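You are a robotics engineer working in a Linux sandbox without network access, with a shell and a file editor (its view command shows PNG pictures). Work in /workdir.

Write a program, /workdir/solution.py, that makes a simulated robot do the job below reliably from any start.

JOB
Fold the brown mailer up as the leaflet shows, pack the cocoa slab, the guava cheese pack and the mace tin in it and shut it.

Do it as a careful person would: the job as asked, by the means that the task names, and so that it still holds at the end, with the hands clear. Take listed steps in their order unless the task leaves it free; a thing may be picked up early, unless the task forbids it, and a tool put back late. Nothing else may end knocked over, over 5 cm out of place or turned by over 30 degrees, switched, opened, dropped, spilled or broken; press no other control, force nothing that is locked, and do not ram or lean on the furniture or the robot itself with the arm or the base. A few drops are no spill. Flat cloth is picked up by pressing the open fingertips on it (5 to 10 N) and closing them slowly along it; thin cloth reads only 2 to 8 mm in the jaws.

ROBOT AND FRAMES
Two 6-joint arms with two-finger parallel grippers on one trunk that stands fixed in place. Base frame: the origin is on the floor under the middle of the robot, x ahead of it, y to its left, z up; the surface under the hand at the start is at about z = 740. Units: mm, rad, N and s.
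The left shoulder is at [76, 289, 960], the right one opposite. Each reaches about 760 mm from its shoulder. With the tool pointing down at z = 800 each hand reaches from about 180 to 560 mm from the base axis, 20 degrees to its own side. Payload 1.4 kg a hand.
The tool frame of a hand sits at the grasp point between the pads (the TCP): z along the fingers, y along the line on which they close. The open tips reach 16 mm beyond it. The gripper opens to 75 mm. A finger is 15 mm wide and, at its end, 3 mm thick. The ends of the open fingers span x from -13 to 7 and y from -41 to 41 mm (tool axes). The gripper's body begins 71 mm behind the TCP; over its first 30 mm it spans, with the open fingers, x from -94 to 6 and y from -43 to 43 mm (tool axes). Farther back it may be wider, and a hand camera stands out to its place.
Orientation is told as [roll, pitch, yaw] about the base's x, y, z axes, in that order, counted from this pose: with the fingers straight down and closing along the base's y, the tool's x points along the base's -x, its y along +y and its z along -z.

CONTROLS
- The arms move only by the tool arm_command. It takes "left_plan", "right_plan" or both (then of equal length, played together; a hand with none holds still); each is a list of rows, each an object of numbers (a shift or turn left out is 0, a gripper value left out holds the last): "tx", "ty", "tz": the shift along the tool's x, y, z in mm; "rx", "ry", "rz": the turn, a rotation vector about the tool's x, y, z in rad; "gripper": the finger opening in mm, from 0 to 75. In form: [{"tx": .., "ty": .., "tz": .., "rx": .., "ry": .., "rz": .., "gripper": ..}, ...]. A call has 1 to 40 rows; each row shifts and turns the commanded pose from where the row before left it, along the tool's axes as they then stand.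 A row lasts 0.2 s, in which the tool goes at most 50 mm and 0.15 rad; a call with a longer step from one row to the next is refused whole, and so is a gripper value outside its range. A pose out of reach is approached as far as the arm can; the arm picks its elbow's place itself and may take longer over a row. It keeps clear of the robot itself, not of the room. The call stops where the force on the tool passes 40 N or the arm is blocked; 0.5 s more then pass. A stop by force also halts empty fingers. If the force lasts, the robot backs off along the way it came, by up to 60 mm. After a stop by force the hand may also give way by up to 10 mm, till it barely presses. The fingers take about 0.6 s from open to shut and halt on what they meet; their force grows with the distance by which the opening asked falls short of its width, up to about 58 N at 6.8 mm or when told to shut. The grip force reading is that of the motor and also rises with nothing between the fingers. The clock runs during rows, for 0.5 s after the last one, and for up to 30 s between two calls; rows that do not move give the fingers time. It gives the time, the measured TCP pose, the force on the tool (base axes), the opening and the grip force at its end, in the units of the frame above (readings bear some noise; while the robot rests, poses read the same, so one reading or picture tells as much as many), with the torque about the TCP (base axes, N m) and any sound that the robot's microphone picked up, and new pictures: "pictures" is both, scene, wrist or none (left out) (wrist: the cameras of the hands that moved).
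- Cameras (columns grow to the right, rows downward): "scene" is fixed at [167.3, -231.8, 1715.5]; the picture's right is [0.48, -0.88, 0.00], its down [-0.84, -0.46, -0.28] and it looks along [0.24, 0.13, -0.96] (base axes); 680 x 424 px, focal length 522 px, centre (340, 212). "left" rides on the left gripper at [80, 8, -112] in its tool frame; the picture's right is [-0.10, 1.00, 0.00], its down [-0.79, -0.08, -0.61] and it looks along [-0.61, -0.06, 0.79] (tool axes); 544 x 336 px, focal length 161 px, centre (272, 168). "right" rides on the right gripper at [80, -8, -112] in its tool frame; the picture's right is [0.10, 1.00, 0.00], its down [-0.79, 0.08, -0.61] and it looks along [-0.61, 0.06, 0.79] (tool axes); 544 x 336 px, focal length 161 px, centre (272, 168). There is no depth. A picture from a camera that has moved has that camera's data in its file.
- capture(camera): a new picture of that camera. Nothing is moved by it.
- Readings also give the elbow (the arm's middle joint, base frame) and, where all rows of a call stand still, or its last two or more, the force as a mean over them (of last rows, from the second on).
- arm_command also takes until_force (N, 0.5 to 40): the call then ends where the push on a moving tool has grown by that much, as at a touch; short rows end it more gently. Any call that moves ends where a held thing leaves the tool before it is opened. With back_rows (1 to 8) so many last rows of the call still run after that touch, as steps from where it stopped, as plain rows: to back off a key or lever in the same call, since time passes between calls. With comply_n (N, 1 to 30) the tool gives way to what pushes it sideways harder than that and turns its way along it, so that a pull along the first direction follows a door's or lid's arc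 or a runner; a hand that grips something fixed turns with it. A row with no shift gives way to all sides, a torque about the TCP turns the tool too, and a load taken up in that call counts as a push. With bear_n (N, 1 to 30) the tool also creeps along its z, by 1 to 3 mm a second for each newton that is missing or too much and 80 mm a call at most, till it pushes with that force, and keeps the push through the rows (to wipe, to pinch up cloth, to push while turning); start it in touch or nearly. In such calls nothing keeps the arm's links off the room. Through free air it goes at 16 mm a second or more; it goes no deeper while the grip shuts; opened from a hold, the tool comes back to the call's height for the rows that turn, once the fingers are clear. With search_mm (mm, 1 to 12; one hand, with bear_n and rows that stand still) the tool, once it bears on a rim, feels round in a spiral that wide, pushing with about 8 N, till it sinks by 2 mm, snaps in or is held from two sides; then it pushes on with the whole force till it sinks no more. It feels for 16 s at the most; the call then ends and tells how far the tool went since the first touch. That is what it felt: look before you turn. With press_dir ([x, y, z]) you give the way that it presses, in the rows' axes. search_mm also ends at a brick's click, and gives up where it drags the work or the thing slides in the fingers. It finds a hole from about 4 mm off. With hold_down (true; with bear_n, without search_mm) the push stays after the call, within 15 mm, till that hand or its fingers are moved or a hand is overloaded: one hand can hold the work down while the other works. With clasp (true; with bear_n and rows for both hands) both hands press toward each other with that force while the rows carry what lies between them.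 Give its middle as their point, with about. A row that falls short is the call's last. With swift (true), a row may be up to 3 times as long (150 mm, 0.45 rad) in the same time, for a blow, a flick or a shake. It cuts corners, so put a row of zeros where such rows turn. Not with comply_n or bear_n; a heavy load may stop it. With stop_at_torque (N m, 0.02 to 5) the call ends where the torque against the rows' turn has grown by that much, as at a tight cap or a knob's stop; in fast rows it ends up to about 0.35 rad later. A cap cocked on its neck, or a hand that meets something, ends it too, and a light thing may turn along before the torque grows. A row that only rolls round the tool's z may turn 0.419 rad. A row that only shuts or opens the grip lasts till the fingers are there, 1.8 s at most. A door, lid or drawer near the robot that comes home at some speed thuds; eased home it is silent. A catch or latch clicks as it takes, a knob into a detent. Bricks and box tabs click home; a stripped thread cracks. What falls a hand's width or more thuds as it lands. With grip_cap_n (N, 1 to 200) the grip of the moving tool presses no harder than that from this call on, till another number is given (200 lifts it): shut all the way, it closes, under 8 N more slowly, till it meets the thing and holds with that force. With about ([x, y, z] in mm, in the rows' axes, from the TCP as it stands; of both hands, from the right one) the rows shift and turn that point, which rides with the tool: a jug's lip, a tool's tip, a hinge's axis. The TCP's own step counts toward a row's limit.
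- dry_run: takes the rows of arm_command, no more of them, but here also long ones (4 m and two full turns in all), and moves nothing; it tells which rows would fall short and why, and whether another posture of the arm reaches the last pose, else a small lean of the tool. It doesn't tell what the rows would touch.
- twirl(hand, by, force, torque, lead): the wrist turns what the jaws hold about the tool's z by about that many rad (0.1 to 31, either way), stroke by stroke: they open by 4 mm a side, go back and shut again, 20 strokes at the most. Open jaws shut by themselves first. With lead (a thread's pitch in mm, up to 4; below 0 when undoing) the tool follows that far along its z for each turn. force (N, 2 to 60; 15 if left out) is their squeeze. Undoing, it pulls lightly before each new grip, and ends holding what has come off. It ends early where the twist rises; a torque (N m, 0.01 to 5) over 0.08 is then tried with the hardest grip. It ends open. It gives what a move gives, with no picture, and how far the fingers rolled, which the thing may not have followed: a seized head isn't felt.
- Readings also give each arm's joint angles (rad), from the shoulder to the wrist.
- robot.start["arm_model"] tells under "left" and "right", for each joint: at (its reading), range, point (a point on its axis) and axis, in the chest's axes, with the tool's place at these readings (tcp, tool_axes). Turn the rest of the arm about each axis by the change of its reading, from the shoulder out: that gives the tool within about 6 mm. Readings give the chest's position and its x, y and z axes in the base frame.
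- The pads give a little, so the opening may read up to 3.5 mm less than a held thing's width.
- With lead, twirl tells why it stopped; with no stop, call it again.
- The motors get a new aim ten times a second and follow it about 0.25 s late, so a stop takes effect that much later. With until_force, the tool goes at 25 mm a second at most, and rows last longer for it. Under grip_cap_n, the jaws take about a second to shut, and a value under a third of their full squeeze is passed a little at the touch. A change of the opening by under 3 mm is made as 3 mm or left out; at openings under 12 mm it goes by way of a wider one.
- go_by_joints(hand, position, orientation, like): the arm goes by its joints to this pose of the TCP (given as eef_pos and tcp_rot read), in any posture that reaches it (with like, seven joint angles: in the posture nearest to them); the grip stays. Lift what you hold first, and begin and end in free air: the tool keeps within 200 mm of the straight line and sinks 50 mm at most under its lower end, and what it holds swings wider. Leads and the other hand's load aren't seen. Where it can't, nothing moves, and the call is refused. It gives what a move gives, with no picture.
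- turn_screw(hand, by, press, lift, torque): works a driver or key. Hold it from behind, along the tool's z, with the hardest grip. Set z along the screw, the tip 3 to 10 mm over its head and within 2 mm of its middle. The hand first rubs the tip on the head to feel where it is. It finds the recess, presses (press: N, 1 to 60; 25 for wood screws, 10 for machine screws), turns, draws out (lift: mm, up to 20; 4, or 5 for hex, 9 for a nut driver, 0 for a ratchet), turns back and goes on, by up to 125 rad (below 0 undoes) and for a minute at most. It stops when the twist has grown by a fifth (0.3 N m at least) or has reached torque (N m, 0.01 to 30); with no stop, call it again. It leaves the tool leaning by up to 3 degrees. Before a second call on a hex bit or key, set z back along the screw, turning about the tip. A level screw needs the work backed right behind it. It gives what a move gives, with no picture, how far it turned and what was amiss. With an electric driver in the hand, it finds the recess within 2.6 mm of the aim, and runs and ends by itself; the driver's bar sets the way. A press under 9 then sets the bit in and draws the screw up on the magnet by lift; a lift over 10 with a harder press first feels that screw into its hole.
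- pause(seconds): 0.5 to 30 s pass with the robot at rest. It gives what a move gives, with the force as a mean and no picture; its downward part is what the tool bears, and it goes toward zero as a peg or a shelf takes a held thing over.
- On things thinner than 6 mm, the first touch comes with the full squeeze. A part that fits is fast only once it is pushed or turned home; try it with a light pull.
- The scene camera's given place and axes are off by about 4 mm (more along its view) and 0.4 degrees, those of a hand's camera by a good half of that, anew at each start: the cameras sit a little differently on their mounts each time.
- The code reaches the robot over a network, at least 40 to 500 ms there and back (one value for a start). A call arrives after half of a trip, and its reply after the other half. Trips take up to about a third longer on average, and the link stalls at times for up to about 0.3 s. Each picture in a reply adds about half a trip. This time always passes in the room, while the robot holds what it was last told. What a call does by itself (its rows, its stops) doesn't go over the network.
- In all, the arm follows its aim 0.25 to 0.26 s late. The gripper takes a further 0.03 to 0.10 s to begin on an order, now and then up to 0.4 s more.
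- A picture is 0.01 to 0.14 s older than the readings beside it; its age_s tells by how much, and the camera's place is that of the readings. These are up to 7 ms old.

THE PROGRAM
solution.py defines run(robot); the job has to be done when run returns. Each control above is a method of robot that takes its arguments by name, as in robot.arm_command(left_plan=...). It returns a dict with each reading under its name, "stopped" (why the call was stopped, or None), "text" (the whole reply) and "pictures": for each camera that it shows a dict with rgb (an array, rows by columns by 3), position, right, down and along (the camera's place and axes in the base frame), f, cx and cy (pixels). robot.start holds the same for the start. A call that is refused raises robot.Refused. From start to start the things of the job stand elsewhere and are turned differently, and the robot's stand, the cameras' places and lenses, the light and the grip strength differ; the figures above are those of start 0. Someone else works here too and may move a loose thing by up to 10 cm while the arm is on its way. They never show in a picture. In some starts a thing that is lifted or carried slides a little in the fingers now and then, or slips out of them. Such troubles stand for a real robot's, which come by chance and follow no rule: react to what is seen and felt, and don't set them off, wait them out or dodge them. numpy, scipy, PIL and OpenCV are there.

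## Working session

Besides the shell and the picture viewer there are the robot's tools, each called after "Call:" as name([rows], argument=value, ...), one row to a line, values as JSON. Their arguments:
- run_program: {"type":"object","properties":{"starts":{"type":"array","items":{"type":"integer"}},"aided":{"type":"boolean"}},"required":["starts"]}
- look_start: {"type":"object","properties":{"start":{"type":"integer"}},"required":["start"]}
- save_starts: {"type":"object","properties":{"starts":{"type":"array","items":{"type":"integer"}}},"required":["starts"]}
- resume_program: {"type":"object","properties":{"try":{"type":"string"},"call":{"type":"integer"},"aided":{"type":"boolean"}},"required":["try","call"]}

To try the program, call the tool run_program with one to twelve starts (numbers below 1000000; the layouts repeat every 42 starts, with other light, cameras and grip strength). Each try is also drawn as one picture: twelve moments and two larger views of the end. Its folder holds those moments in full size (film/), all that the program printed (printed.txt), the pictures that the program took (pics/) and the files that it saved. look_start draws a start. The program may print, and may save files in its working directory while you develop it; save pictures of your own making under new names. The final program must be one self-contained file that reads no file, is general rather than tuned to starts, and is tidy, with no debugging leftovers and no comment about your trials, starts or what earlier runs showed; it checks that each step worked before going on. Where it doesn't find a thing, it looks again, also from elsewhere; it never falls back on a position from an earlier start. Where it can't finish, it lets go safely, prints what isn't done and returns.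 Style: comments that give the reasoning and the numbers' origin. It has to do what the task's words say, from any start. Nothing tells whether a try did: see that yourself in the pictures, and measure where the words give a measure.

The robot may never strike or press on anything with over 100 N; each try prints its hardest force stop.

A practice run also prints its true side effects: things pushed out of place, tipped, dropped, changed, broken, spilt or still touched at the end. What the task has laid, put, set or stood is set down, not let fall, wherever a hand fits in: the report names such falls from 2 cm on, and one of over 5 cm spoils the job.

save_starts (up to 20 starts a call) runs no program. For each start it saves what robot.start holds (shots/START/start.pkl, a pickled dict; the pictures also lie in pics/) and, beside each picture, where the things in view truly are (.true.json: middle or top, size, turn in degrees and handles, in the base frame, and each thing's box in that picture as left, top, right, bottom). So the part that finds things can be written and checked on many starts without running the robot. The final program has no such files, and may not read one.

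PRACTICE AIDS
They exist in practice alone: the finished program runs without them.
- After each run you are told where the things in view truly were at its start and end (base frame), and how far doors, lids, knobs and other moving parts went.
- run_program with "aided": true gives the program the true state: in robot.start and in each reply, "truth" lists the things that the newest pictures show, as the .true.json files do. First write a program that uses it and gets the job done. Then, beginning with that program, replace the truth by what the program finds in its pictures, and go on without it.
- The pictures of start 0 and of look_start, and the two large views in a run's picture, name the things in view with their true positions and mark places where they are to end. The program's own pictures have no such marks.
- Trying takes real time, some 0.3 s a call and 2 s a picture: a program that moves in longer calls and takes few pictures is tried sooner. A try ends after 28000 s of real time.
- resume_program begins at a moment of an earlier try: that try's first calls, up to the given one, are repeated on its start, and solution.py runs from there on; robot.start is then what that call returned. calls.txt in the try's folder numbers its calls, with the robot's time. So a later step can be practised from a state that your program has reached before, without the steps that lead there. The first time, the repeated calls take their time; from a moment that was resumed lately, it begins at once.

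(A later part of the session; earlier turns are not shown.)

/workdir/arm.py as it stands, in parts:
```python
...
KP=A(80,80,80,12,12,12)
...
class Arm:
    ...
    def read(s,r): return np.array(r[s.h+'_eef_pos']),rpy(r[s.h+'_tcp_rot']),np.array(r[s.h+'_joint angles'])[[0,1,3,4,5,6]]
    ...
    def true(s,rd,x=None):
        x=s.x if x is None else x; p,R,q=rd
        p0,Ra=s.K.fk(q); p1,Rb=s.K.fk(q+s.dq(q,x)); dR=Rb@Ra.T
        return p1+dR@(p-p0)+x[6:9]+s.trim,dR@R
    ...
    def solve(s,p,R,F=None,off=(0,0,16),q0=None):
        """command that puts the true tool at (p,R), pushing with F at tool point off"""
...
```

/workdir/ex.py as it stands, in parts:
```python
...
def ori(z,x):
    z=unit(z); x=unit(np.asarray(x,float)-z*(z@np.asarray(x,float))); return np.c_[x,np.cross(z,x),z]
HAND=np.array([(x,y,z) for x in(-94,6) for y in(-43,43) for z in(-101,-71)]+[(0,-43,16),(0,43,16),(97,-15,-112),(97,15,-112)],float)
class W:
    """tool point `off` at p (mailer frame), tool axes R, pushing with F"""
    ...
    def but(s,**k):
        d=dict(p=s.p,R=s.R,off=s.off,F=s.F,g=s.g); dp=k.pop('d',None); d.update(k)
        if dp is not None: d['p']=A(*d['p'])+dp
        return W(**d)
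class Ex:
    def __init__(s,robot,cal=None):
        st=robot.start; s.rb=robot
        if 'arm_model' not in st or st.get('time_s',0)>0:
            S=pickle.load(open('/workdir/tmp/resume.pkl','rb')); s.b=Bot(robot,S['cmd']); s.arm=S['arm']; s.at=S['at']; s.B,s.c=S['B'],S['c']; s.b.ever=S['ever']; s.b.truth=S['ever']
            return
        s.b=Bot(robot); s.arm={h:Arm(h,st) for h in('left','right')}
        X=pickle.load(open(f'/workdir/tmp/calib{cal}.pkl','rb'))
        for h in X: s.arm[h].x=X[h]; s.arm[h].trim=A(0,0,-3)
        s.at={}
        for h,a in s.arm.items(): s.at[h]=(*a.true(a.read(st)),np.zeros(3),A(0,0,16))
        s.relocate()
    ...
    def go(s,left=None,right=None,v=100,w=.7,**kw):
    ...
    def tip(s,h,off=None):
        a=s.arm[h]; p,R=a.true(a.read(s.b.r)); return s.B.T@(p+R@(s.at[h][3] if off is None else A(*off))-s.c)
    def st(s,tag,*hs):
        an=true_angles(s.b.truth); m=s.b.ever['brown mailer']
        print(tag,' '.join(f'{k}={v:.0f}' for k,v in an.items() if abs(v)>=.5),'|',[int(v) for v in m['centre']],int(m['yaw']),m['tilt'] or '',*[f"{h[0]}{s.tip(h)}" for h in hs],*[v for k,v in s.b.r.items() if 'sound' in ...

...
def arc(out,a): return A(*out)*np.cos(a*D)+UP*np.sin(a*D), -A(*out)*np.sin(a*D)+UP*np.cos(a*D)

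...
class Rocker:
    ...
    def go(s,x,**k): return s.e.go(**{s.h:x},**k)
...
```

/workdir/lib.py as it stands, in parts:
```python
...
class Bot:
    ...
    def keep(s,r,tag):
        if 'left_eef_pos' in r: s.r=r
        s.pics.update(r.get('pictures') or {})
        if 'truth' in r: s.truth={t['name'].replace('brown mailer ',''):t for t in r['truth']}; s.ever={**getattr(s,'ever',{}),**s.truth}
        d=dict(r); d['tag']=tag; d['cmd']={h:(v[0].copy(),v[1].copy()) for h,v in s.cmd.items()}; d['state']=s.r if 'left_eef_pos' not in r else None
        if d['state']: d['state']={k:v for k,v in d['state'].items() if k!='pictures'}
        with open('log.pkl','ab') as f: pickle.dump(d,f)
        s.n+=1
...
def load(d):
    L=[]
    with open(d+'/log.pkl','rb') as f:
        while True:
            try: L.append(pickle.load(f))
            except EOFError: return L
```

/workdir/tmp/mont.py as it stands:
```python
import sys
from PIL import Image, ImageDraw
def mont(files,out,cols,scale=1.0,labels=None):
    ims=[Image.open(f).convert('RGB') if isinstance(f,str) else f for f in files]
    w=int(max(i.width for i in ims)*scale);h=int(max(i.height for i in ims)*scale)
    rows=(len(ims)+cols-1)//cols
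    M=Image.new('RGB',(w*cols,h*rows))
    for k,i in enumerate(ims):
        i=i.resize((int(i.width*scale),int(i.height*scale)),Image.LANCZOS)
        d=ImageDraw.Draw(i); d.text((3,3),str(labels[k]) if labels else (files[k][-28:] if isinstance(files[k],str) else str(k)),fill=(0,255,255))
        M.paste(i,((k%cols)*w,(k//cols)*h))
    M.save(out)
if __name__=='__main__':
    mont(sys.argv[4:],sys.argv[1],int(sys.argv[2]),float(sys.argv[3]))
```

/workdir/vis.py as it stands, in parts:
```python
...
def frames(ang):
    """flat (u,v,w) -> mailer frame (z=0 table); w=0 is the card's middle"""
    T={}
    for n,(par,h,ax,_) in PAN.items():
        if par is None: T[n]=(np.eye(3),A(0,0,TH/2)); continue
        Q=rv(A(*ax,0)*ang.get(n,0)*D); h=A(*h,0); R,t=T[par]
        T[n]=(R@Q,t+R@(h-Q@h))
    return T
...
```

Call:
resume_program(try="020_start34", call=6, aided=true)

```text
start 34: the program ran to its end; ended at 87 s after 35 calls; force stops 1, the hardest at 40 N; side effects: none; picture: runs/021_start34/film.png
truly, at the start (base frame, mm): brown mailer middle [341.0, 49.0, 741.0], turned -81.0 degrees; cocoa slab middle [543.0, 255.0, 748.0], turned -61.0 degrees; brown mailer inside top [345.0, 50.0, 743.0], turned -81.0 degrees; guava cheese pack middle [552.0, 411.0, 748.0], turned -31.0 degrees; mace tin middle [595.0, -233.0, 748.0], turned -163.0 degrees; brown mailer right wall top middle [365.0, -101.0, 741.0], turned to -0.0 degrees (shut 90.0, open 0.0); brown mailer right outer wall middle [359.0, -65.0, 741.0], turned to -0.0 degrees (shut 90.0, open 0.0); brown mailer right front ear middle [276.0, -65.0, 741.0], turned to -0.0 degrees (shut 90.0, open 0.0); brown mailer right inner wall middle [370.0, -135.0, 741.0], turned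 to -0.0 degrees (shut 90.0, open 0.0); brown mailer right back ear middle [439.0, -39.0, 741.0], turned to 0.0 degrees (shut 90.0, open 0.0); brown mailer front wall middle [259.0, 36.0, 741.0], turned to 0.0 degrees (shut 90.0, open 0.0); brown mailer left inner wall middle [313.0, 234.0, 741.0], turned to -0.0 degrees (shut 90.0, open 0.0); brown mailer left wall top middle [318.0, 199.0, 741.0], turned to -0.0 degrees (shut 90.0, open 0.0); brown mailer left outer wall middle [324.0, 164.0, 741.0], turned to -0.0 degrees (shut 90.0, open 0.0); brown mailer back wall middle [425.0, 62.0, 741.0], turned to -0.0 degrees (shut 90.0, open 0.0); brown mailer left front ear middle [244.0, 138.0, 741.0], turned to -0.0 degrees (shut 90.0, open 0.0)
truly, at the end (base frame, mm): brown mailer middle [360.0, 12.0, 742.0], turned -87.0 degrees; cocoa slab middle [543.0, 255.0, 748.0], turned -61.0 degrees; brown mailer inside top [364.0, 12.0, 743.0], turned -87.0 degrees; guava cheese pack middle [552.0, 411.0, 748.0], turned -31.0 degrees; mace tin middle [595.0, -233.0, 748.0], turned -163.0 degrees; brown mailer front wall middle [291.0, 9.0, 768.0], turned to 56.3 degrees (shut 90.0, open 0.0); brown mailer right front ear middle [296.0, -93.0, 767.0], turned to 0.0 degrees (shut 90.0, open 0.0); brown mailer right outer wall middle [365.0, -104.0, 742.0], turned to 0.0 degrees (shut 90.0, open 0.0); brown mailer left inner wall middle [352.0, 199.0, 742.0], turned to -0.0 degrees (shut 90.0, open 0.0); brown mailer left wall top middle [354.0, 164.0, 742.0], turned to 0.0 degrees (shut 90.0, open 0.0); brown mailer right wall top middle [367.0, -140.0, 742.0], turned to 0.0 degrees (shut 90.0, open 0.0); brown mailer left front ear middle [287.0, 112.0, 767.0], turned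 to 0.0 degrees (shut 90.0, open 0.0); brown mailer left outer wall middle [355.0, 128.0, 742.0], turned to 0.0 degrees (shut 90.0, open 0.0); brown mailer back wall middle [444.0, 16.0, 742.0], turned to -0.0 degrees (shut 90.0, open 0.0); brown mailer left back ear middle [438.0, 118.0, 742.0], turned to 0.0 degrees (shut 90.0, open 0.0); brown mailer right inner wall middle [368.0, -174.0, 742.0], turned to -0.0 degrees (shut 90.0, open 0.0)
truly, parts that move: brown mailer right wall top turns from 90 (shut) to 0 (open) degrees: -0 at the start, -0 to 0.1 on the way, 0 at the end; brown mailer right outer wall turns from 90 (shut) to 0 (open) degrees: -0 at the start, -0 to 0.1 on the way, 0 at the end; brown mailer right front ear turns from 90 (shut) to 0 (open) degrees: -0 at the start, -0 to -0 on the way, 0 at the end; brown mailer right inner wall turns from 90 (shut) to 0 (open) degrees: -0 at the start, -0 to -0 on the way, -0 at the end; brown mailer right back ear turns from 90 (shut) to 0 (open) degrees: 0 at the start, 0 to 0 on the way, 0 at the end; brown mailer front wall turns from 90 (shut) to 0 (open) degrees: 0 at the start, 0 to 107.6 on the way, 56.3 at the end; brown mailer left inner wall turns from 90 (shut) to 0 (open) degrees: -0 at the start, -0 to -0 on the way, -0 at the end; brown mailer left wall top turns from 90 (shut) to 0 (open) degrees: -0 at the start, -0 to 0.1 on the way, 0 at the end
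down  | [365, 11, 742] -87  r[ 32.9 -51.5   0.6]
    [0.4, 0.0, 17.8] 74.6 0.1
grip  | [363, 11, 742] -87  r[ 33.4 -52.3   0.7]
    [-1.4, 0.0, 17.0] 65.3 10.2
-15 front=18 | [363, 11, 741] -87  r[ 35.1 -52.8   1.2]
    [-4.3, -1.6, 16.2] 64.6 7.2
-33 front=7 | [364, 12, 742] -87  r[ 34.  -45.1  -4.1]
    [4.7, 4.7, 14.0] 44.2 0.0
back front=7 | [363, 12, 742] -87  r[ 40.4 -53.4   4.9]
    [-0.6, -0.6, -0.8] 75.0 0.1
down front=7 | [363, 12, 741] -87  r[ 31.6 -51.8   0.5]
    [0.1, 1.7, 18.1] 74.7 0.0
grip front=7 | [361, 12, 741] -87  r[ 32.2 -51.6   0.6]
    [-1.5, 0.8, 16.6] 68.5 8.8
-15 front=26 | [362, 12, 741] -87  r[ 33.3 -52.    0.8]
    [0.0, 0.8, 17.8] 65.0 6.8
-33 front=42 | [363, 12, 741] -87  r[ 34.4 -51.5   0.1]
    [-4.8, -1.9, 15.3] 61.4 5.6
back front=16 | [363, 12, 742] -87  r[ 37.4 -50.5   4.5]
    [-0.7, -1.5, -0.6] 75.0 0.0
down front=16 | [363, 12, 741] -87  r[ 33.4 -50.3   0.5]
    [-1.4, -0.4, 17.0] 74.9 0.2
grip front=16 | [361, 12, 741] -87  r[ 33.3 -50.8   0.8]
    [-0.7, -0.2, 17.0] 65.9 7.6
-15 front=35 | [361, 12, 741] -87  r[ 34.7 -52.1   0.7]
    [-3.5, -2.2, 16.4] 62.4 5.2
RESYNC  right stopped in row 3 (right hand): the force on the tool passed its limit at 40 N (the readings are from after the stop); the commanded pose is now the measured one []
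-33 front=40 | [362, 12, 742] -87  r[ 35.5 -55.2   5.5]
    [2.0, 2.3, -0.1] 58.9 3.3
back front=18 | [364, 12, 742] -87  r[ 36.7 -49.5   4.3]
    [-2.3, -1.2, 0.5] 74.9 0.7
down front=18 | [364, 12, 741] -87  r[ 35.3 -51.9   0.6]
    [-1.0, 0.1, 20.1] 74.7 0.1
grip front=18 | [361, 12, 742] -87  r[ 35.6 -51.5   0.3]
    [-2.7, 2.3, 20.1] 61.0 8.8
-15 front=38 | [361, 12, 741] -87  r[ 36.8 -55.4   1.3]
    [-0.6, 2.6, 19.2] 58.2 10.8
-33 front=57 | [361, 12, 741] -87  r[ 38.4 -53.7   1.2]
    [-6.2, -2.1, 18.3] 57.9 8.4
back front=22 | [362, 12, 742] -87  r[ 37.2 -49.    4.2]
    [-0.4, 1.4, 1.2] 75.0 0.9
down front=22 | [362, 12, 741] -87  r[ 33.7 -50.2   0.3]
    [-1.4, -1.0, 20.0] 74.9 0.0
grip front=27 | [359, 12, 742] -88  r[ 34.4 -48.4   0.6]
    [-1.6, 0.2, 20.3] 62.1 6.5
-15 front=57 | [359, 12, 741] -88  r[ 35.7 -48.8  -0.3]
    [-4.1, -0.1, 17.0] 51.0 3.7
-33 front=105 | [359, 12, 741] -88  r[ 35.6 -40.6  -7.5]
    [-4.6, -3.2, 15.2] 19.0 0.0
back front=56 | [360, 12, 742] -87  r[ 36.  -44.3   4.8]
    [-0.5, 1.4, 2.7] 75.0 0.0
wait front=56 | [360, 12, 742] -87 
wait front=56 | [360, 12, 742] -87
```

```bash
cd /workdir
python3 - <<'E'
s=open('/workdir/ex.py').read()
a=s.index("        if 'arm_model' not in st"); b=s.index("        X=pickle.load")
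s=s[:a]+'''        cmd=None; ever={}; st0=st
        if st.get('time_s',0)>0:
            import glob
            st0=load('/workdir/runs/020_start34')[0]
            for d in sorted(glob.glob('/workdir/runs/*_start34'))[::-1]:
                if not os.path.exists(d+'/log.pkl'): continue
                ever={}
                for r in load(d):
                    ever.update({t['name'].replace('brown mailer ',''):t for t in r.get('truth',[])})
                    if r['tag']!='start' and abs(r.get('time_s',-1)-st['time_s'])<.3 and all(np.abs(A(*r.get(h+'_eef_pos',(0,0,0)))-st[h+'_eef_pos']).max()<1 for h in('left','right')):
                        cmd=r['cmd']; break
                if cmd: break
            assert cmd
        s.b=Bot(robot,cmd); s.b.ever={**ever,**getattr(s.b,'ever',{})}; s.arm={h:Arm(h,st0) for h in('left','right')}
'''+s[b:]
s=s.replace("s.at[h]=(*a.true(a.read(st)),np.zeros(3),A(0,0,16))","rd=a.read(st); a.q=rd[2]; s.at[h]=(*a.true(rd),np.zeros(3),A(0,0,16))")
s=s.replace("    def st(s,tag,*hs):",'''    def force(s,h):
        a=s.arm[h]; rd=a.read(s.b.r); qc,_=a.K.ik(*s.b.cmd[h],rd[2]); q,_=a.K.ik(rd[0],rd[1],rd[2]); J=a.K.jac(q); J=J[:3]+np.cross(J[3:].T,rd[1]@s.at[h][3]).T
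        w=1/A(.4,.6,.5,.12,.12,.1); return s.B.T@np.linalg.lstsq(J.T/1000*w[:,None],(qc-q)*KP*w,rcond=None)[0]
    def st(s,tag,*hs):''').replace('''f"{h[0]}{s.tip(h)}"''','''f"{h[0]}{s.tip(h)}F{s.force(h)}"''')
s+='''
def hold(e,h,w,F,high=60):
    e.go(**{h:w.but(d=(0,0,high))},v=200); e.go(**{h:[w.but(d=(0,0,6)),w.but(F=(0,0,-1)),w.but(F=(0,0,-1)),w.but(F=(0,0,-F))]},v=60)
'''
open('/workdir/ex.py','w').write(s)
E
cat > solution.py <<'E'
import sys; sys.path.insert(0,'/workdir')
from ex import *
def run(robot):
    e=Ex(robot,34); b=e.b
    out=A(0,-1,0); H=A(50,-51.5,0); R=ori((-.3,.35,-1),(1,0,0))
    def at(a,F=0):
        d,t=arc(out,a); return W(H+d*50-t*4,R,F=t*F,g=0)
    e.go(right=[W((40,-60,110),R,g=75),W((50,-110,110),R,g=0),W((50,-110,40),R,g=0)],v=150)
    hold(e,'left',W((-55,35,2.8),ori((.9,0,-1),(0,-1,0)),g=0),22,100); e.st('held','left')
    def sweep(a0,a1,F=0): e.go(right=[at(a,F) for a in np.linspace(a0,a1,int(abs(a1-a0)/10)+2)],v=70)
    sweep(40,60); e.st(60,'right')
    for a0,a in ((60,80),(80,100),(100,115),(115,100),(100,80),(80,40)): sweep(a0,a); e.st(a,'right')
    sweep(40,115); e.st('again','right'); b.keep(robot.pause(seconds=15),''); e.st('held 15 s','right'); sweep(115,40); e.st('back')
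    for a in (135,155,175):
        sweep(50,a-20); sweep(a-20,a,3); e.st(a,'right'); sweep(a,50); e.st('back')
    b.cap('scene')
E
tail -3 runs/021_start34/calls.txt
```

```text
39 77.8 s pause
40 86.6 s pause
41 86.6 s capture
```

Call:
resume_program(try="021_start34", call=38, aided=true)

```text
start 34: the program ran to its end; ended at 131 s after 23 calls; force stops 1, the hardest at 40 N; side effects: spice mailer is still touched; picture: runs/022_start34/film.png
truly, at the start (base frame, mm): brown mailer middle [341.0, 49.0, 741.0], turned -81.0 degrees; cocoa slab middle [543.0, 255.0, 748.0], turned -61.0 degrees; brown mailer inside top [345.0, 50.0, 743.0], turned -81.0 degrees; guava cheese pack middle [552.0, 411.0, 748.0], turned -31.0 degrees; mace tin middle [595.0, -233.0, 748.0], turned -163.0 degrees; brown mailer right wall top middle [365.0, -101.0, 741.0], turned to -0.0 degrees (shut 90.0, open 0.0); brown mailer right outer wall middle [359.0, -65.0, 741.0], turned to -0.0 degrees (shut 90.0, open 0.0); brown mailer right front ear middle [276.0, -65.0, 741.0], turned to -0.0 degrees (shut 90.0, open 0.0); brown mailer right inner wall middle [370.0, -135.0, 741.0], turned to -0.0 degrees (shut 90.0, open 0.0); brown mailer right back ear middle [439.0, -39.0, 741.0], turned to 0.0 degrees (shut 90.0, open 0.0); brown mailer front wall middle [259.0, 36.0, 741.0], turned to 0.0 degrees (shut 90.0, open 0.0); brown mailer left inner wall middle [313.0, 234.0, 741.0], turned to -0.0 degrees (shut 90.0, open 0.0); brown mailer left wall top middle [318.0, 199.0, 741.0], turned to -0.0 degrees (shut 90.0, open 0.0); brown mailer left outer wall middle [324.0, 164.0, 741.0], turned to -0.0 degrees (shut 90.0, open 0.0); brown mailer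 back wall middle [425.0, 62.0, 741.0], turned to -0.0 degrees (shut 90.0, open 0.0); brown mailer left front ear middle [244.0, 138.0, 741.0], turned to -0.0 degrees (shut 90.0, open 0.0)
truly, at the end (base frame, mm): brown mailer middle [360.0, 12.0, 741.0], turned -87.0 degrees; cocoa slab middle [543.0, 255.0, 748.0], turned -61.0 degrees; brown mailer inside top [364.0, 12.0, 743.0], turned -87.0 degrees; guava cheese pack middle [552.0, 411.0, 748.0], turned -31.0 degrees; mace tin middle [595.0, -233.0, 748.0], turned -163.0 degrees; brown mailer left back ear middle [438.0, 118.0, 742.0], turned to 0.0 degrees (shut 90.0, open 0.0); brown mailer right front ear middle [303.0, -92.0, 771.0], turned to -18.7 degrees (shut 90.0, open 0.0); brown mailer left outer wall middle [355.0, 128.0, 742.0], turned to 0.0 degrees (shut 90.0, open 0.0); brown mailer front wall middle [305.0, 10.0, 773.0], turned to 83.0 degrees (shut 90.0, open 0.0); brown mailer back wall middle [445.0, 16.0, 741.0], turned to 0.0 degrees (shut 90.0, open 0.0); brown mailer left wall top middle [353.0, 164.0, 742.0], turned to 0.0 degrees (shut 90.0, open 0.0); brown mailer left front ear middle [293.0, 111.0, 771.0], turned to -18.7 degrees (shut 90.0, open 0.0); brown mailer right outer wall middle [366.0, -104.0, 742.0], turned to -0.0 degrees (shut 90.0, open 0.0); brown mailer left inner wall middle [352.0, 199.0, 742.0], turned to -0.0 degrees (shut 90.0, open 0.0); brown mailer left lid wing middle [522.0, 116.0, 742.0], turned to 0.0 degrees (shut 90.0, open 0.0); brown mailer right wall top middle [368.0, -140.0, 742.0], turned to 0.0 degrees (shut 90.0, open 0.0)
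truly, parts that move: brown mailer right wall top turns from 90 (shut) to 0 (open) degrees: -0 at the start, -0 to 0.1 on the way, 0 at the end; brown mailer right outer wall turns from 90 (shut) to 0 (open) degrees: -0 at the start, -0 to 0.1 on the way, -0 at the end; brown mailer right front ear turns from 90 (shut) to 0 (open) degrees: -0 at the start, -31.1 to -0 on the way, -18.7 at the end; brown mailer right inner wall turns from 90 (shut) to 0 (open) degrees: -0 at the start, -0 to -0 on the way, -0 at the end; brown mailer right back ear turns from 90 (shut) to 0 (open) degrees: 0 at the start, 0 to 0 on the way, 0 at the end; brown mailer front wall turns from 90 (shut) to 0 (open) degrees: 0 at the start, 0 to 148.7 on the way, 83 at the end; brown mailer left inner wall turns from 90 (shut) to 0 (open) degrees: -0 at the start, -0 to -0 on the way, -0 at the end; brown mailer left wall top turns from 90 (shut) to 0 (open) degrees: -0 at the start, -0 to 0.1 on the way, 0 at the end
BODY right [  50. -110.   40.] 154.0
RESYNC  right None [('right hand out of reach, approached as far as the arm can', "row 8 (row 8: the arm would meet the robot's body; short by 7.0 mm and 0.0 rad)")]
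held front=56 | [360, 12, 741] -87  l[-59.7  37.2  -3.4]F[ -0.3   0.7 -21.1]
BODY right [ 50.  -92.4  29.1] 167.0
60 front=59 | [360, 12, 741] -87  r[ 51.4 -85.9  36.2]F[0.7 0.  2. ]
80 front=73 | [360, 12, 742] -87  r[ 52.1 -71.7  43.6]F[0.4 0.9 1. ]
100 front=85 | [360, 12, 741] -87  r[ 52.4 -58.7  46.6]F[-0.5  3.  -2.3]
115 front=101 | [360, 12, 741] -87  r[ 52.5 -46.1  43.9]F[-0.6  3.2 -2.6]
100 front=90 | [360, 12, 741] -87  r[ 51.8 -55.   45. ]F[0.2 1.4 0.6]
80 front=76 | [360, 12, 741] -87  r[ 51.1 -69.6  44. ]F[0.5 0.3 1.7]
40 front=56 | [360, 12, 741] -87  r[ 48.6 -93.3  30. ]F[-0.3  0.9 -1.8]
again front=100 | [360, 12, 741] -87  r[ 52.9 -47.   44.4]F[-0.8  3.5 -3.3]
held 15 s front=100 | [360, 12, 741] -87  r[ 52.9 -47.1  44.5]F[-0.8  3.6 -3.4]
back front=56 | [360, 12, 741] -87 
135 front=131 | [360, 12, 741] -87  r[ 53.4 -25.8  35.4]F[-0.4  3.6 -3. ]
back front=66 | [360, 12, 741] -87 
155 front=140 fearR=-10 fearL=-10 | [360, 12, 741] -87  r[ 52.5 -19.6  30.1]F[ -2.8   7.9 -12.7]
back front=75 fearR=-1 fearL=-1 | [360, 12, 741] -87 
175 front=149 fearR=-31 fearL=-31 | [360, 12, 741] -87  r[ 50.6 -14.7  24.7]F[ -5.5  11.9 -23. ]
back front=83 fearR=-19 fearL=-19 | [360, 12, 741] -87
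```

```bash
cd /workdir
cat > solution.py <<'E'
import sys; sys.path.insert(0,'/workdir')
from ex import *
def run(robot):
    e=Ex(robot,34); b=e.b
    out=A(0,-1,0); H=A(50,-51.5,0); R=ori((-.3,.25,-1),(1,0,0))
    def at(a,F=0,s=-4):
        d,t=arc(out,a); return W(H+d*50+t*s,R,F=t*F,g=0)
    e.go(right=[W((40,-60,110),R,g=75),W((50,-92,110),R,g=0),W((50,-92,40),R,g=0)],v=150)
    hold(e,'left',W((-55,35,2.8),ori((.9,0,-1),(0,-1,0)),g=0),22,100); e.st('held','left')
    def sweep(a0,a1,F=0,v=70,s=-4): e.go(right=[at(a,F,s) for a in np.linspace(a0,a1,int(abs(a1-a0)/10)+2)],v=v)
    def ang(): return b.truth['front wall']['now']
    for k,wait in enumerate((0,0,0,15,0)):
        sweep(50,110); sweep(110,130,3); a=ang()
        if wait: b.keep(robot.pause(seconds=wait),'')
        a2=ang(); sweep(130,45,v=70 if k<4 else 15); print(wait,a,a2,ang())
    e.go(right=[W((50,-92,90),R),W((50,-45,90),R),W((50,-45,40),R)])
    for a in (55,40,25):
        sweep(85,a,s=4); x=ang(); f=e.force('right'); sweep(a,90,s=4); print('rev',x,ang(),f)
E
```

```text
(no output)
```

Call:
resume_program(try="021_start34", call=38, aided=true)

```text
start 34: the program ran to its end; ended at 143 s after 26 calls; force stops 0; side effects: spice mailer is still touched; spice mailer front is still touched; picture: runs/023_start34/film.png
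truly, at the start (base frame, mm): brown mailer middle [341.0, 49.0, 741.0], turned -81.0 degrees; cocoa slab middle [543.0, 255.0, 748.0], turned -61.0 degrees; brown mailer inside top [345.0, 50.0, 743.0], turned -81.0 degrees; guava cheese pack middle [552.0, 411.0, 748.0], turned -31.0 degrees; mace tin middle [595.0, -233.0, 748.0], turned -163.0 degrees; brown mailer right wall top middle [365.0, -101.0, 741.0], turned to -0.0 degrees (shut 90.0, open 0.0); brown mailer right outer wall middle [359.0, -65.0, 741.0], turned to -0.0 degrees (shut 90.0, open 0.0); brown mailer right front ear middle [276.0, -65.0, 741.0], turned to -0.0 degrees (shut 90.0, open 0.0); brown mailer right inner wall middle [370.0, -135.0, 741.0], turned to -0.0 degrees (shut 90.0, open 0.0); brown mailer right back ear middle [439.0, -39.0, 741.0], turned to 0.0 degrees (shut 90.0, open 0.0); brown mailer front wall middle [259.0, 36.0, 741.0], turned to 0.0 degrees (shut 90.0, open 0.0); brown mailer left inner wall middle [313.0, 234.0, 741.0], turned to -0.0 degrees (shut 90.0, open 0.0); brown mailer left wall top middle [318.0, 199.0, 741.0], turned to -0.0 degrees (shut 90.0, open 0.0); brown mailer left outer wall middle [324.0, 164.0, 741.0], turned to -0.0 degrees (shut 90.0, open 0.0); brown mailer back wall middle [425.0, 62.0, 741.0], turned to -0.0 degrees (shut 90.0, open 0.0); brown mailer left front ear middle [244.0, 138.0, 741.0], turned to -0.0 degrees (shut 90.0, open 0.0)
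truly, at the end (base frame, mm): brown mailer middle [359.0, 9.0, 742.0], turned -87.0 degrees; cocoa slab middle [543.0, 255.0, 748.0], turned -61.0 degrees; brown mailer inside top [363.0, 9.0, 744.0], turned -87.0 degrees; guava cheese pack middle [552.0, 411.0, 748.0], turned -31.0 degrees; mace tin middle [595.0, -233.0, 748.0], turned -163.0 degrees; brown mailer right front ear middle [307.0, -97.0, 773.0], turned to 0.0 degrees (shut 90.0, open 0.0); brown mailer front wall middle [300.0, 6.0, 774.0], turned to 76.9 degrees (shut 90.0, open 0.0); brown mailer left back ear middle [435.0, 116.0, 742.0], turned to 1.4 degrees (shut 90.0, open 0.0); brown mailer left outer wall middle [352.0, 125.0, 743.0], turned to 0.6 degrees (shut 90.0, open 0.0); brown mailer back wall middle [443.0, 14.0, 742.0], turned to 0.8 degrees (shut 90.0, open 0.0); brown mailer left wall top middle [350.0, 161.0, 743.0], turned to 0.0 degrees (shut 90.0, open 0.0); brown mailer right outer wall middle [365.0, -107.0, 742.0], turned to 0.1 degrees (shut 90.0, open 0.0); brown mailer left front ear middle [294.0, 108.0, 773.0], turned to -1.2 degrees (shut 90.0, open 0.0); brown mailer left inner wall middle [348.0, 196.0, 743.0], turned to -0.0 degrees (shut 90.0, open 0.0); brown mailer right wall top middle [367.0, -143.0, 742.0], turned to 0.0 degrees (shut 90.0, open 0.0); brown mailer left lid wing middle [519.0, 114.0, 742.0], turned to 1.4 degrees (shut 90.0, open 0.0)
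truly, parts that move: brown mailer right wall top turns from 90 (shut) to 0 (open) degrees: -0 at the start, -0 to -0 on the way, 0 at the end; brown mailer right outer wall turns from 90 (shut) to 0 (open) degrees: -0 at the start, -0 to 0.1 on the way, 0.1 at the end; brown mailer right front ear turns from 90 (shut) to 0 (open) degrees: -0 at the start, -0 to -0 on the way, 0 at the end; brown mailer right inner wall turns from 90 (shut) to 0 (open) degrees: -0 at the start, -0 to -0 on the way, -0 at the end; brown mailer right back ear turns from 90 (shut) to 0 (open) degrees: 0 at the start, 0 to 0 on the way, 0 at the end; brown mailer front wall turns from 90 (shut) to 0 (open) degrees: 0 at the start, 0 to 94.5 on the way, 76.9 at the end; brown mailer left inner wall turns from 90 (shut) to 0 (open) degrees: -0 at the start, -0 to -0 on the way, -0 at the end; brown mailer left wall top turns from 90 (shut) to 0 (open) degrees: -0 at the start, -0 to -0 on the way, 0 at the end
held front=51 | [358, 12, 741] -89  l[-59.8  35.9  -4.1]F[ -0.5   0.9 -20.6]
0 94.5 94.5 67.6
0 86.4 86.4 67.1
0 87.0 87.0 67.5
15 85.9 85.6 67.3
0 86.2 86.2 67.5
rev 72.1 78.0 [ 1.6 -5.6  7.7]
rev 69.2 77.9 [ 0.1 -5.8  3.9]
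rev 67.0 76.9 [-1.4 -5.3 -0.8]
```

```bash
cd /workdir && ls runs/023_start34/film; cut -c1-200 runs/023_start34/log.txt | head -14; python3 tmp/mont.py tmp/m.png 2 1 $(ls runs/023_start34/film/* | sed -n '7p;8p;10p;12p')
```

```text
00_67s.png
01_72s.png
02_78s.png
03_85s.png
04_91s.png
05_97s.png
06_97s.png
07_117s.png
08_123s.png
09_132s.png
10_139s.png
11_143s.png
#1 t=71.8  r: p=[264.0, -26.7, 799.2] e=[-1.9, -1.0, 1.8] F=[2.6, 2.3, -0.2] g=51.0  
#2 t=74.2  l: p=[393.1, 75.4, 860.2] e=[-3.3, 0.2, 0.0] F=[-3.5, 0.6, 1.6] g=0.0  
#3 t=78.2  l: p=[390.6, 80.3, 753.2] e=[-34.5, 43.5, -62.5] F=[1.2, -2.1, 19.8] g=0.0  
#4 t=80.4  r: p=[298.3, -29.4, 808.6] e=[19.9, 2.5, 1.2] F=[-6.8, -1.2, 6.8] g=3.4  
#5 t=82.4  r: p=[316.2, -31.5, 807.1] e=[27.5, 4.2, -3.6] F=[-7.8, -3.5, 13.4] g=6.9  
#6 t=85.0  r: p=[283.9, -26.1, 800.3] e=[-19.3, -1.5, -6.8] F=[0.7, -1.7, 5.3] g=3.4  
#7 t=87.2  r: p=[301.9, -30.5, 803.4] e=[16.3, 3.6, 6.4] F=[-6.3, -3.7, 4.2] g=3.0  
#8 t=88.6  r: p=[314.2, -34.5, 802.7] e=[29.5, 7.2, 0.8] F=[-9.3, -3.7, 10.2] g=4.3  
#9 t=91.2  r: p=[285.9, -27.6, 799.9] e=[-21.3, 0.0, -6.4] F=[3.4, -0.3, 4.2] g=3.5  
#10 t=93.5  r: p=[302.6, -30.6, 803.0] e=[15.6, 3.7, 6.8] F=[-6.2, -2.8, 4.3] g=3.0  
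#11 t=94.8  r: p=[311.7, -32.1, 802.3] e=[32.0, 4.8, 1.2] F=[-9.6, -3.8, 11.0] g=4.3  
#12 t=97.5  r: p=[285.1, -26.1, 799.4] e=[-20.5, -1.5, -5.9] F=[3.6, 1.1, 2.6] g=3.4  
#13 t=99.7  r: p=[302.6, -29.8, 802.4] e=[15.6, 2.9, 7.4] F=[-4.9, -1.5, 1.9] g=3.0  
#14 t=101.1  r: p=[312.1, -32.7, 801.7] e=[31.6, 5.4, 1.8] F=[-10.4, -5.9, 13.8] g=4.2  
```

View /workdir/tmp/m.png

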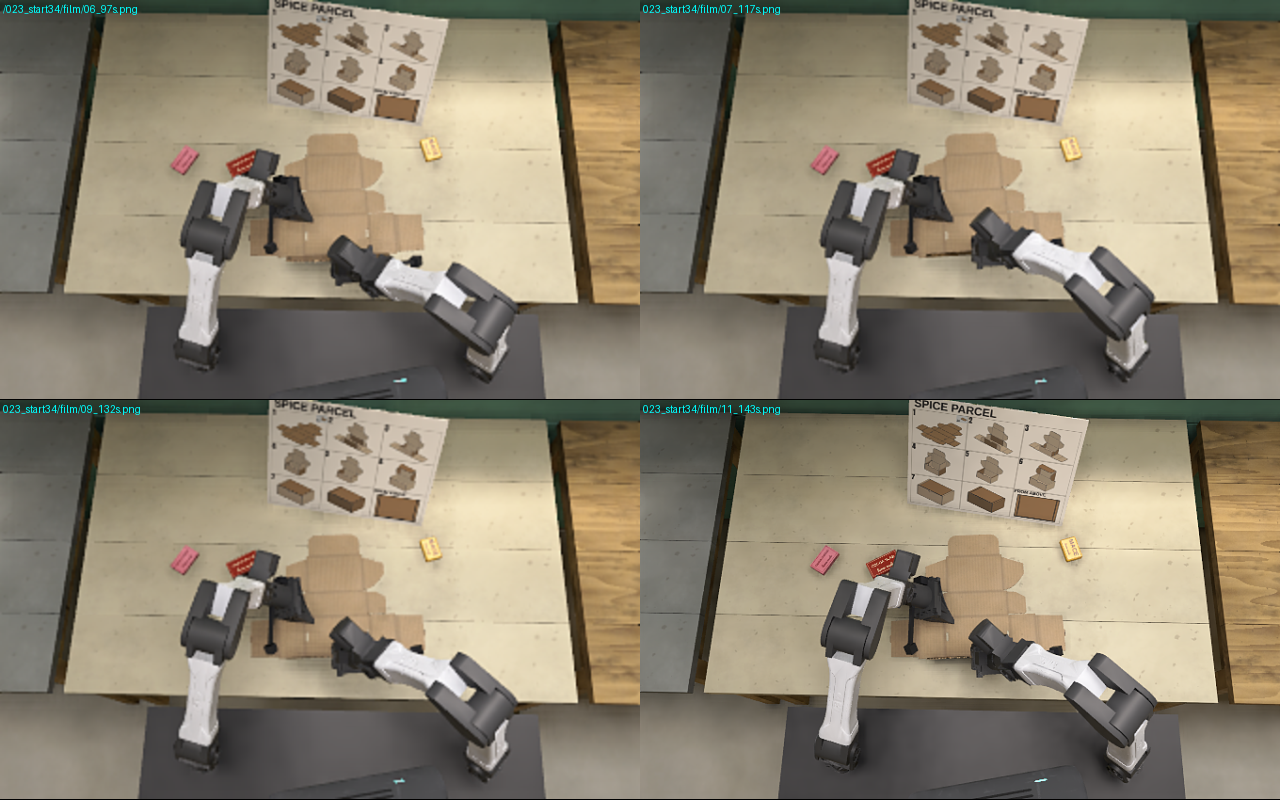

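```bash
cd /workdir && python3 - <<'E'
s=open('/workdir/solution.py').read()
s=s.replace("e.go(right=[W((40,-60,110),R,g=75),W((50,-92,110),R,g=0),W((50,-92,40),R,g=0)],v=150)",
"e.go(right=[W((40,-60,110),R,g=75)]+[W((50,-96,110),R,g=0)]*6,v=150,grip_cap_n=200); e.go(right=W((50,-96,45),R,g=0))")
open('/workdir/solution.py','w').write(s)
E
```

```text
(no output)
```

Call:
resume_program(try="021_start34", call=38, aided=true)

```text
start 34: the program ran to its end; ended at 145 s after 27 calls; force stops 0; side effects: spice mailer is still touched; picture: runs/024_start34/film.png
truly, at the start (base frame, mm): brown mailer middle [341.0, 49.0, 741.0], turned -81.0 degrees; cocoa slab middle [543.0, 255.0, 748.0], turned -61.0 degrees; brown mailer inside top [345.0, 50.0, 743.0], turned -81.0 degrees; guava cheese pack middle [552.0, 411.0, 748.0], turned -31.0 degrees; mace tin middle [595.0, -233.0, 748.0], turned -163.0 degrees; brown mailer right wall top middle [365.0, -101.0, 741.0], turned to -0.0 degrees (shut 90.0, open 0.0); brown mailer right outer wall middle [359.0, -65.0, 741.0], turned to -0.0 degrees (shut 90.0, open 0.0); brown mailer right front ear middle [276.0, -65.0, 741.0], turned to -0.0 degrees (shut 90.0, open 0.0); brown mailer right inner wall middle [370.0, -135.0, 741.0], turned to -0.0 degrees (shut 90.0, open 0.0); brown mailer right back ear middle [439.0, -39.0, 741.0], turned to 0.0 degrees (shut 90.0, open 0.0); brown mailer front wall middle [259.0, 36.0, 741.0], turned to 0.0 degrees (shut 90.0, open 0.0); brown mailer left inner wall middle [313.0, 234.0, 741.0], turned to -0.0 degrees (shut 90.0, open 0.0); brown mailer left wall top middle [318.0, 199.0, 741.0], turned to -0.0 degrees (shut 90.0, open 0.0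); brown mailer left outer wall middle [324.0, 164.0, 741.0], turned to -0.0 degrees (shut 90.0, open 0.0); brown mailer back wall middle [425.0, 62.0, 741.0], turned to -0.0 degrees (shut 90.0, open 0.0); brown mailer left front ear middle [244.0, 138.0, 741.0], turned to -0.0 degrees (shut 90.0, open 0.0)
truly, at the end (base frame, mm): brown mailer middle [362.0, 11.0, 741.0], turned -86.0 degrees; cocoa slab middle [543.0, 255.0, 748.0], turned -61.0 degrees; brown mailer inside top [366.0, 12.0, 743.0], turned -86.0 degrees; guava cheese pack middle [552.0, 411.0, 748.0], turned -31.0 degrees; mace tin middle [595.0, -233.0, 748.0], turned -163.0 degrees; brown mailer left back ear middle [438.0, 119.0, 742.0], turned to 0.0 degrees (shut 90.0, open 0.0); brown mailer left outer wall middle [354.0, 127.0, 741.0], turned to 0.0 degrees (shut 90.0, open 0.0); brown mailer front wall middle [293.0, 7.0, 768.0], turned to 56.1 degrees (shut 90.0, open 0.0); brown mailer right front ear middle [300.0, -96.0, 767.0], turned to 0.0 degrees (shut 90.0, open 0.0); brown mailer back wall middle [446.0, 17.0, 741.0], turned to 0.0 degrees (shut 90.0, open 0.0); brown mailer left wall top middle [352.0, 163.0, 742.0], turned to 0.0 degrees (shut 90.0, open 0.0); brown mailer right outer wall middle [370.0, -104.0, 742.0], turned to 0.0 degrees (shut 90.0, open 0.0); brown mailer left front ear middle [287.0, 109.0, 767.0], turned to 0.0 degrees (shut 90.0, open 0.0); brown mailer left inner wall middle [350.0, 198.0, 742.0], turned to -0.0 degrees (shut 90.0, open 0.0); brown mailer right wall top middle [372.0, -140.0, 742.0], turned to 0.0 degrees (shut 90.0, open 0.0); brown mailer left lid wing middle [522.0, 118.0, 742.0], turned to 0.0 degrees (shut 90.0, open 0.0)
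truly, parts that move: brown mailer right wall top turns from 90 (shut) to 0 (open) degrees: -0 at the start, -0 to -0 on the way, 0 at the end; brown mailer right outer wall turns from 90 (shut) to 0 (open) degrees: -0 at the start, -0 to -0 on the way, 0 at the end; brown mailer right front ear turns from 90 (shut) to 0 (open) degrees: -0 at the start, -0 to -0 on the way, 0 at the end; brown mailer right inner wall turns from 90 (shut) to 0 (open) degrees: -0 at the start, -0 to -0 on the way, -0 at the end; brown mailer right back ear turns from 90 (shut) to 0 (open) degrees: 0 at the start, 0 to 0 on the way, 0 at the end; brown mailer front wall turns from 90 (shut) to 0 (open) degrees: 0 at the start, 0 to 127.6 on the way, 56.1 at the end; brown mailer left inner wall turns from 90 (shut) to 0 (open) degrees: -0 at the start, -0 to -0 on the way, -0 at the end; brown mailer left wall top turns from 90 (shut) to 0 (open) degrees: -0 at the start, -0 to -0 on the way, 0 at the end
held front=56 | [360, 12, 741] -88  l[-60.   36.3  -3.5]F[ -0.    1.  -21.1]
0 124.0 124.0 62.3
0 125.3 125.3 65.9
0 127.3 127.3 68.7
15 126.5 126.5 74.5
0 127.6 127.6 74.8
rev 56.6 59.7 [ 1.9 -3.7  5.9]
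rev 45.4 59.7 [ 1.5 -4.1  4.7]
rev 32.6 56.1 [ 1.3 -3.8  3.4]
```

```bash
cd /workdir
python3 - <<'E'
import sys; sys.path.insert(0,'/workdir')
from ex import *
L=load('runs/021_start34'); a=Arm('right',load('runs/020_start34')[0])
for d in L[3:22]:
    if 'right_eef_pos' in d:
        rd=a.read(d); qc,_=a.K.ik(*d['cmd']['right'],rd[2]); print(d['time_s'],np.round(rd[2],2).tolist(),np.round(qc,2).tolist(),d['right_force'],bool(d['stopped']))
E
cat > geo.py <<'E'
from ex import *
S_=A(0,15,35,50,58,63,72); XE=A(-6,-22,-42,-60,-78,-95,-95)
def hand_pts(gap,side):
    P=[];T=[]
    for s in np.r_[0:20:2.5,20:72.1:4]:
        xe=np.interp(s,S_,XE); th=np.interp(s,[0,35,70],[2.5,8,23])
        for x in np.linspace(xe,6,int((6-xe)/4)+2):
            for k in(-1,1):
                for y in(0,th/2,th): P.append((x,k*(gap/2+y),16-s)); T.append('tip' if s<12 else 'finger')
    for x in np.linspace(-94,6,21):
        for y in np.linspace(-43,43,18):
            for z in np.linspace(-101,-56,10):
                if x in(-94,6) or abs(y)==43 or z in(-101,-56): P.append((x,y,z)); T.append('body')
    for z in np.arange(-195,-100,5):
        for a in np.arange(0,360,12)*D: P.append((-44+33*np.cos(a),33*np.sin(a),z)); T.append('wrist')
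    for x in np.arange(0,100,4):
        for a in np.arange(0,360,45)*D: r=7 if x<70 else 15; P.append((x,8*side+r*np.cos(a),-118+r*np.sin(a))); T.append('cam')
    return np.array(P),np.array(T)
_C={}
def cloud(w,gap,side):
    k=(round(gap),side)
    if k not in _C: _C[k]=hand_pts(*k)
    P,T=_C[k]; return (P-w.off)@w.R.T+w.p,T
def poly_d(p,poly):
    a=np.array(poly,float); b=np.roll(a,-1,0); e=b-a; d=p[:,None]-a; t=np.clip((d*e).sum(-1)/(e*e).sum(-1),0,1)
    dist=np.linalg.norm(d-t[...,None]*e,axis=-1).min(1)
    with np.errstate(all='ignore'): c=((a[:,1]>p[:,None,1])!=(b[:,1]>p[:,None,1]))&(d[...,0]<e[:,0]*d[...,1]/e[:,1])
    return np.where(c.sum(1)%2==1,0,dist)
def clear(w,gap,side,ang,lim=8):
    P,T=cloud(w,gap,side); out=[]
    for n,(R,t) in frames(ang).items():
        Q=(P-t)@R; m=np.abs(Q[:,2])<lim+3
        if not m.any(): continue
        d=np.hypot(poly_d(Q[m,:2],PAN[n][3]),np.maximum(np.abs(Q[m,2])-1.4,0))
        for part in('tip','finger','body','wrist','cam'):
            k=T[m]==part
            if k.any() and d[k].min()<lim: out.append(f'{n}/{part}:{d[k].min():.0f}')
    k=T!='tip'
    if P[k,2].min()<lim: out.append(f'table/{T[k][P[k,2].argmin()]}:{P[k,2].min():.0f}')
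    return out
ST=pickle.load(open('/workdir/shots/34/start.pkl','rb')); ARM={h:Arm(h,ST) for h in('left','right')}
B0=Rz(-90*D); C0=A(365,0,740)
def check(tag,h,w,gap,ang,lim=8,c0=C0):
    a=ARM[h]; R=B0@w.R; c,q,e,m=a.solve(c0+B0@w.p-R@w.off,R,B0@w.F,w.off,q0=a.K.at)
    HP=HAND@c[1].T+c[0]; x=HP[HP[:,2]<880,0]; x=x.min() if len(x) else 999
    print(tag,f'e={e:.0f} m={m:.2f} x={x:.0f}',' '.join(clear(w,gap,1 if h=='left' else -1,ang,lim)), '' if e<1 and m>.05 else q.round(2))
E
```

```text
15.9 [1.0, 0.68, 1.85, 0.52, 1.55, -0.64] [1.01, 0.75, 1.9, 0.51, 1.49, -0.63] [0.4, 0.0, 17.8] False
18.2 [1.0, 0.68, 1.85, 0.53, 1.55, -0.64] [1.01, 0.76, 1.89, 0.51, 1.49, -0.63] [-1.4, 0.0, 17.0] False
19.6 [0.89, 0.83, 1.55, 0.89, 1.33, -0.78] [0.88, 0.92, 1.57, 0.8, 1.32, -0.8] [-4.3, -1.6, 16.2] False
21.5 [0.79, 1.12, 1.1, 1.32, 1.16, -0.95] [0.78, 1.19, 1.13, 1.15, 1.18, -0.98] [4.7, 4.7, 14.0] False
23.9 [1.01, 0.67, 1.85, 0.56, 1.58, -0.63] [1.01, 0.66, 1.85, 0.54, 1.58, -0.63] [-0.6, -0.6, -0.8] False
24.8 [1.01, 0.66, 1.85, 0.56, 1.58, -0.63] [1.01, 0.65, 1.85, 0.55, 1.58, -0.63] [2.3, 2.8, -1.3] False
27.2 [1.0, 0.68, 1.85, 0.52, 1.55, -0.64] [1.01, 0.75, 1.9, 0.51, 1.49, -0.63] [0.1, 1.7, 18.1] False
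29.4 [1.0, 0.68, 1.85, 0.52, 1.55, -0.64] [1.01, 0.76, 1.89, 0.51, 1.49, -0.63] [-1.5, 0.8, 16.6] False
31.3 [0.89, 0.83, 1.55, 0.88, 1.33, -0.78] [0.88, 0.91, 1.57, 0.8, 1.32, -0.8] [0.0, 0.8, 17.8] False
32.7 [0.79, 1.11, 1.11, 1.33, 1.15, -0.94] [0.78, 1.19, 1.12, 1.15, 1.18, -0.98] [-4.8, -1.9, 15.3] False
35.1 [1.01, 0.67, 1.86, 0.54, 1.58, -0.64] [1.01, 0.67, 1.85, 0.54, 1.58, -0.63] [-0.7, -1.5, -0.6] False
35.9 [1.0, 0.66, 1.85, 0.55, 1.58, -0.64] [1.0, 0.66, 1.84, 0.56, 1.58, -0.64] [-0.1, 0.5, -1.7] False
38.4 [1.0, 0.68, 1.85, 0.53, 1.55, -0.64] [1.0, 0.76, 1.89, 0.51, 1.49, -0.63] [-1.4, -0.4, 17.0] False
40.6 [1.0, 0.68, 1.85, 0.53, 1.56, -0.64] [1.0, 0.76, 1.89, 0.51, 1.49, -0.64] [-0.7, -0.2, 17.0] False
42.0 [0.88, 0.84, 1.54, 0.9, 1.32, -0.78] [0.87, 0.92, 1.56, 0.81, 1.32, -0.8] [-3.5, -2.2, 16.4] False
43.1 [0.86, 0.9, 1.42, 1.04, 1.27, -0.83] [0.78, 1.2, 1.1, 1.16, 1.18, -0.99] [2.0, 2.3, -0.1] True
46.1 [1.01, 0.67, 1.85, 0.54, 1.58, -0.63] [1.0, 0.67, 1.84, 0.54, 1.58, -0.64] [-2.3, -1.2, 0.5] False
47.0 [1.0, 0.67, 1.85, 0.54, 1.58, -0.63] [1.0, 0.66, 1.84, 0.56, 1.58, -0.64] [-0.2, 1.7, -1.1] False
49.4 [1.0, 0.68, 1.85, 0.53, 1.56, -0.64] [1.0, 0.76, 1.89, 0.51, 1.49, -0.64] [-1.0, 0.1, 20.1] False
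```

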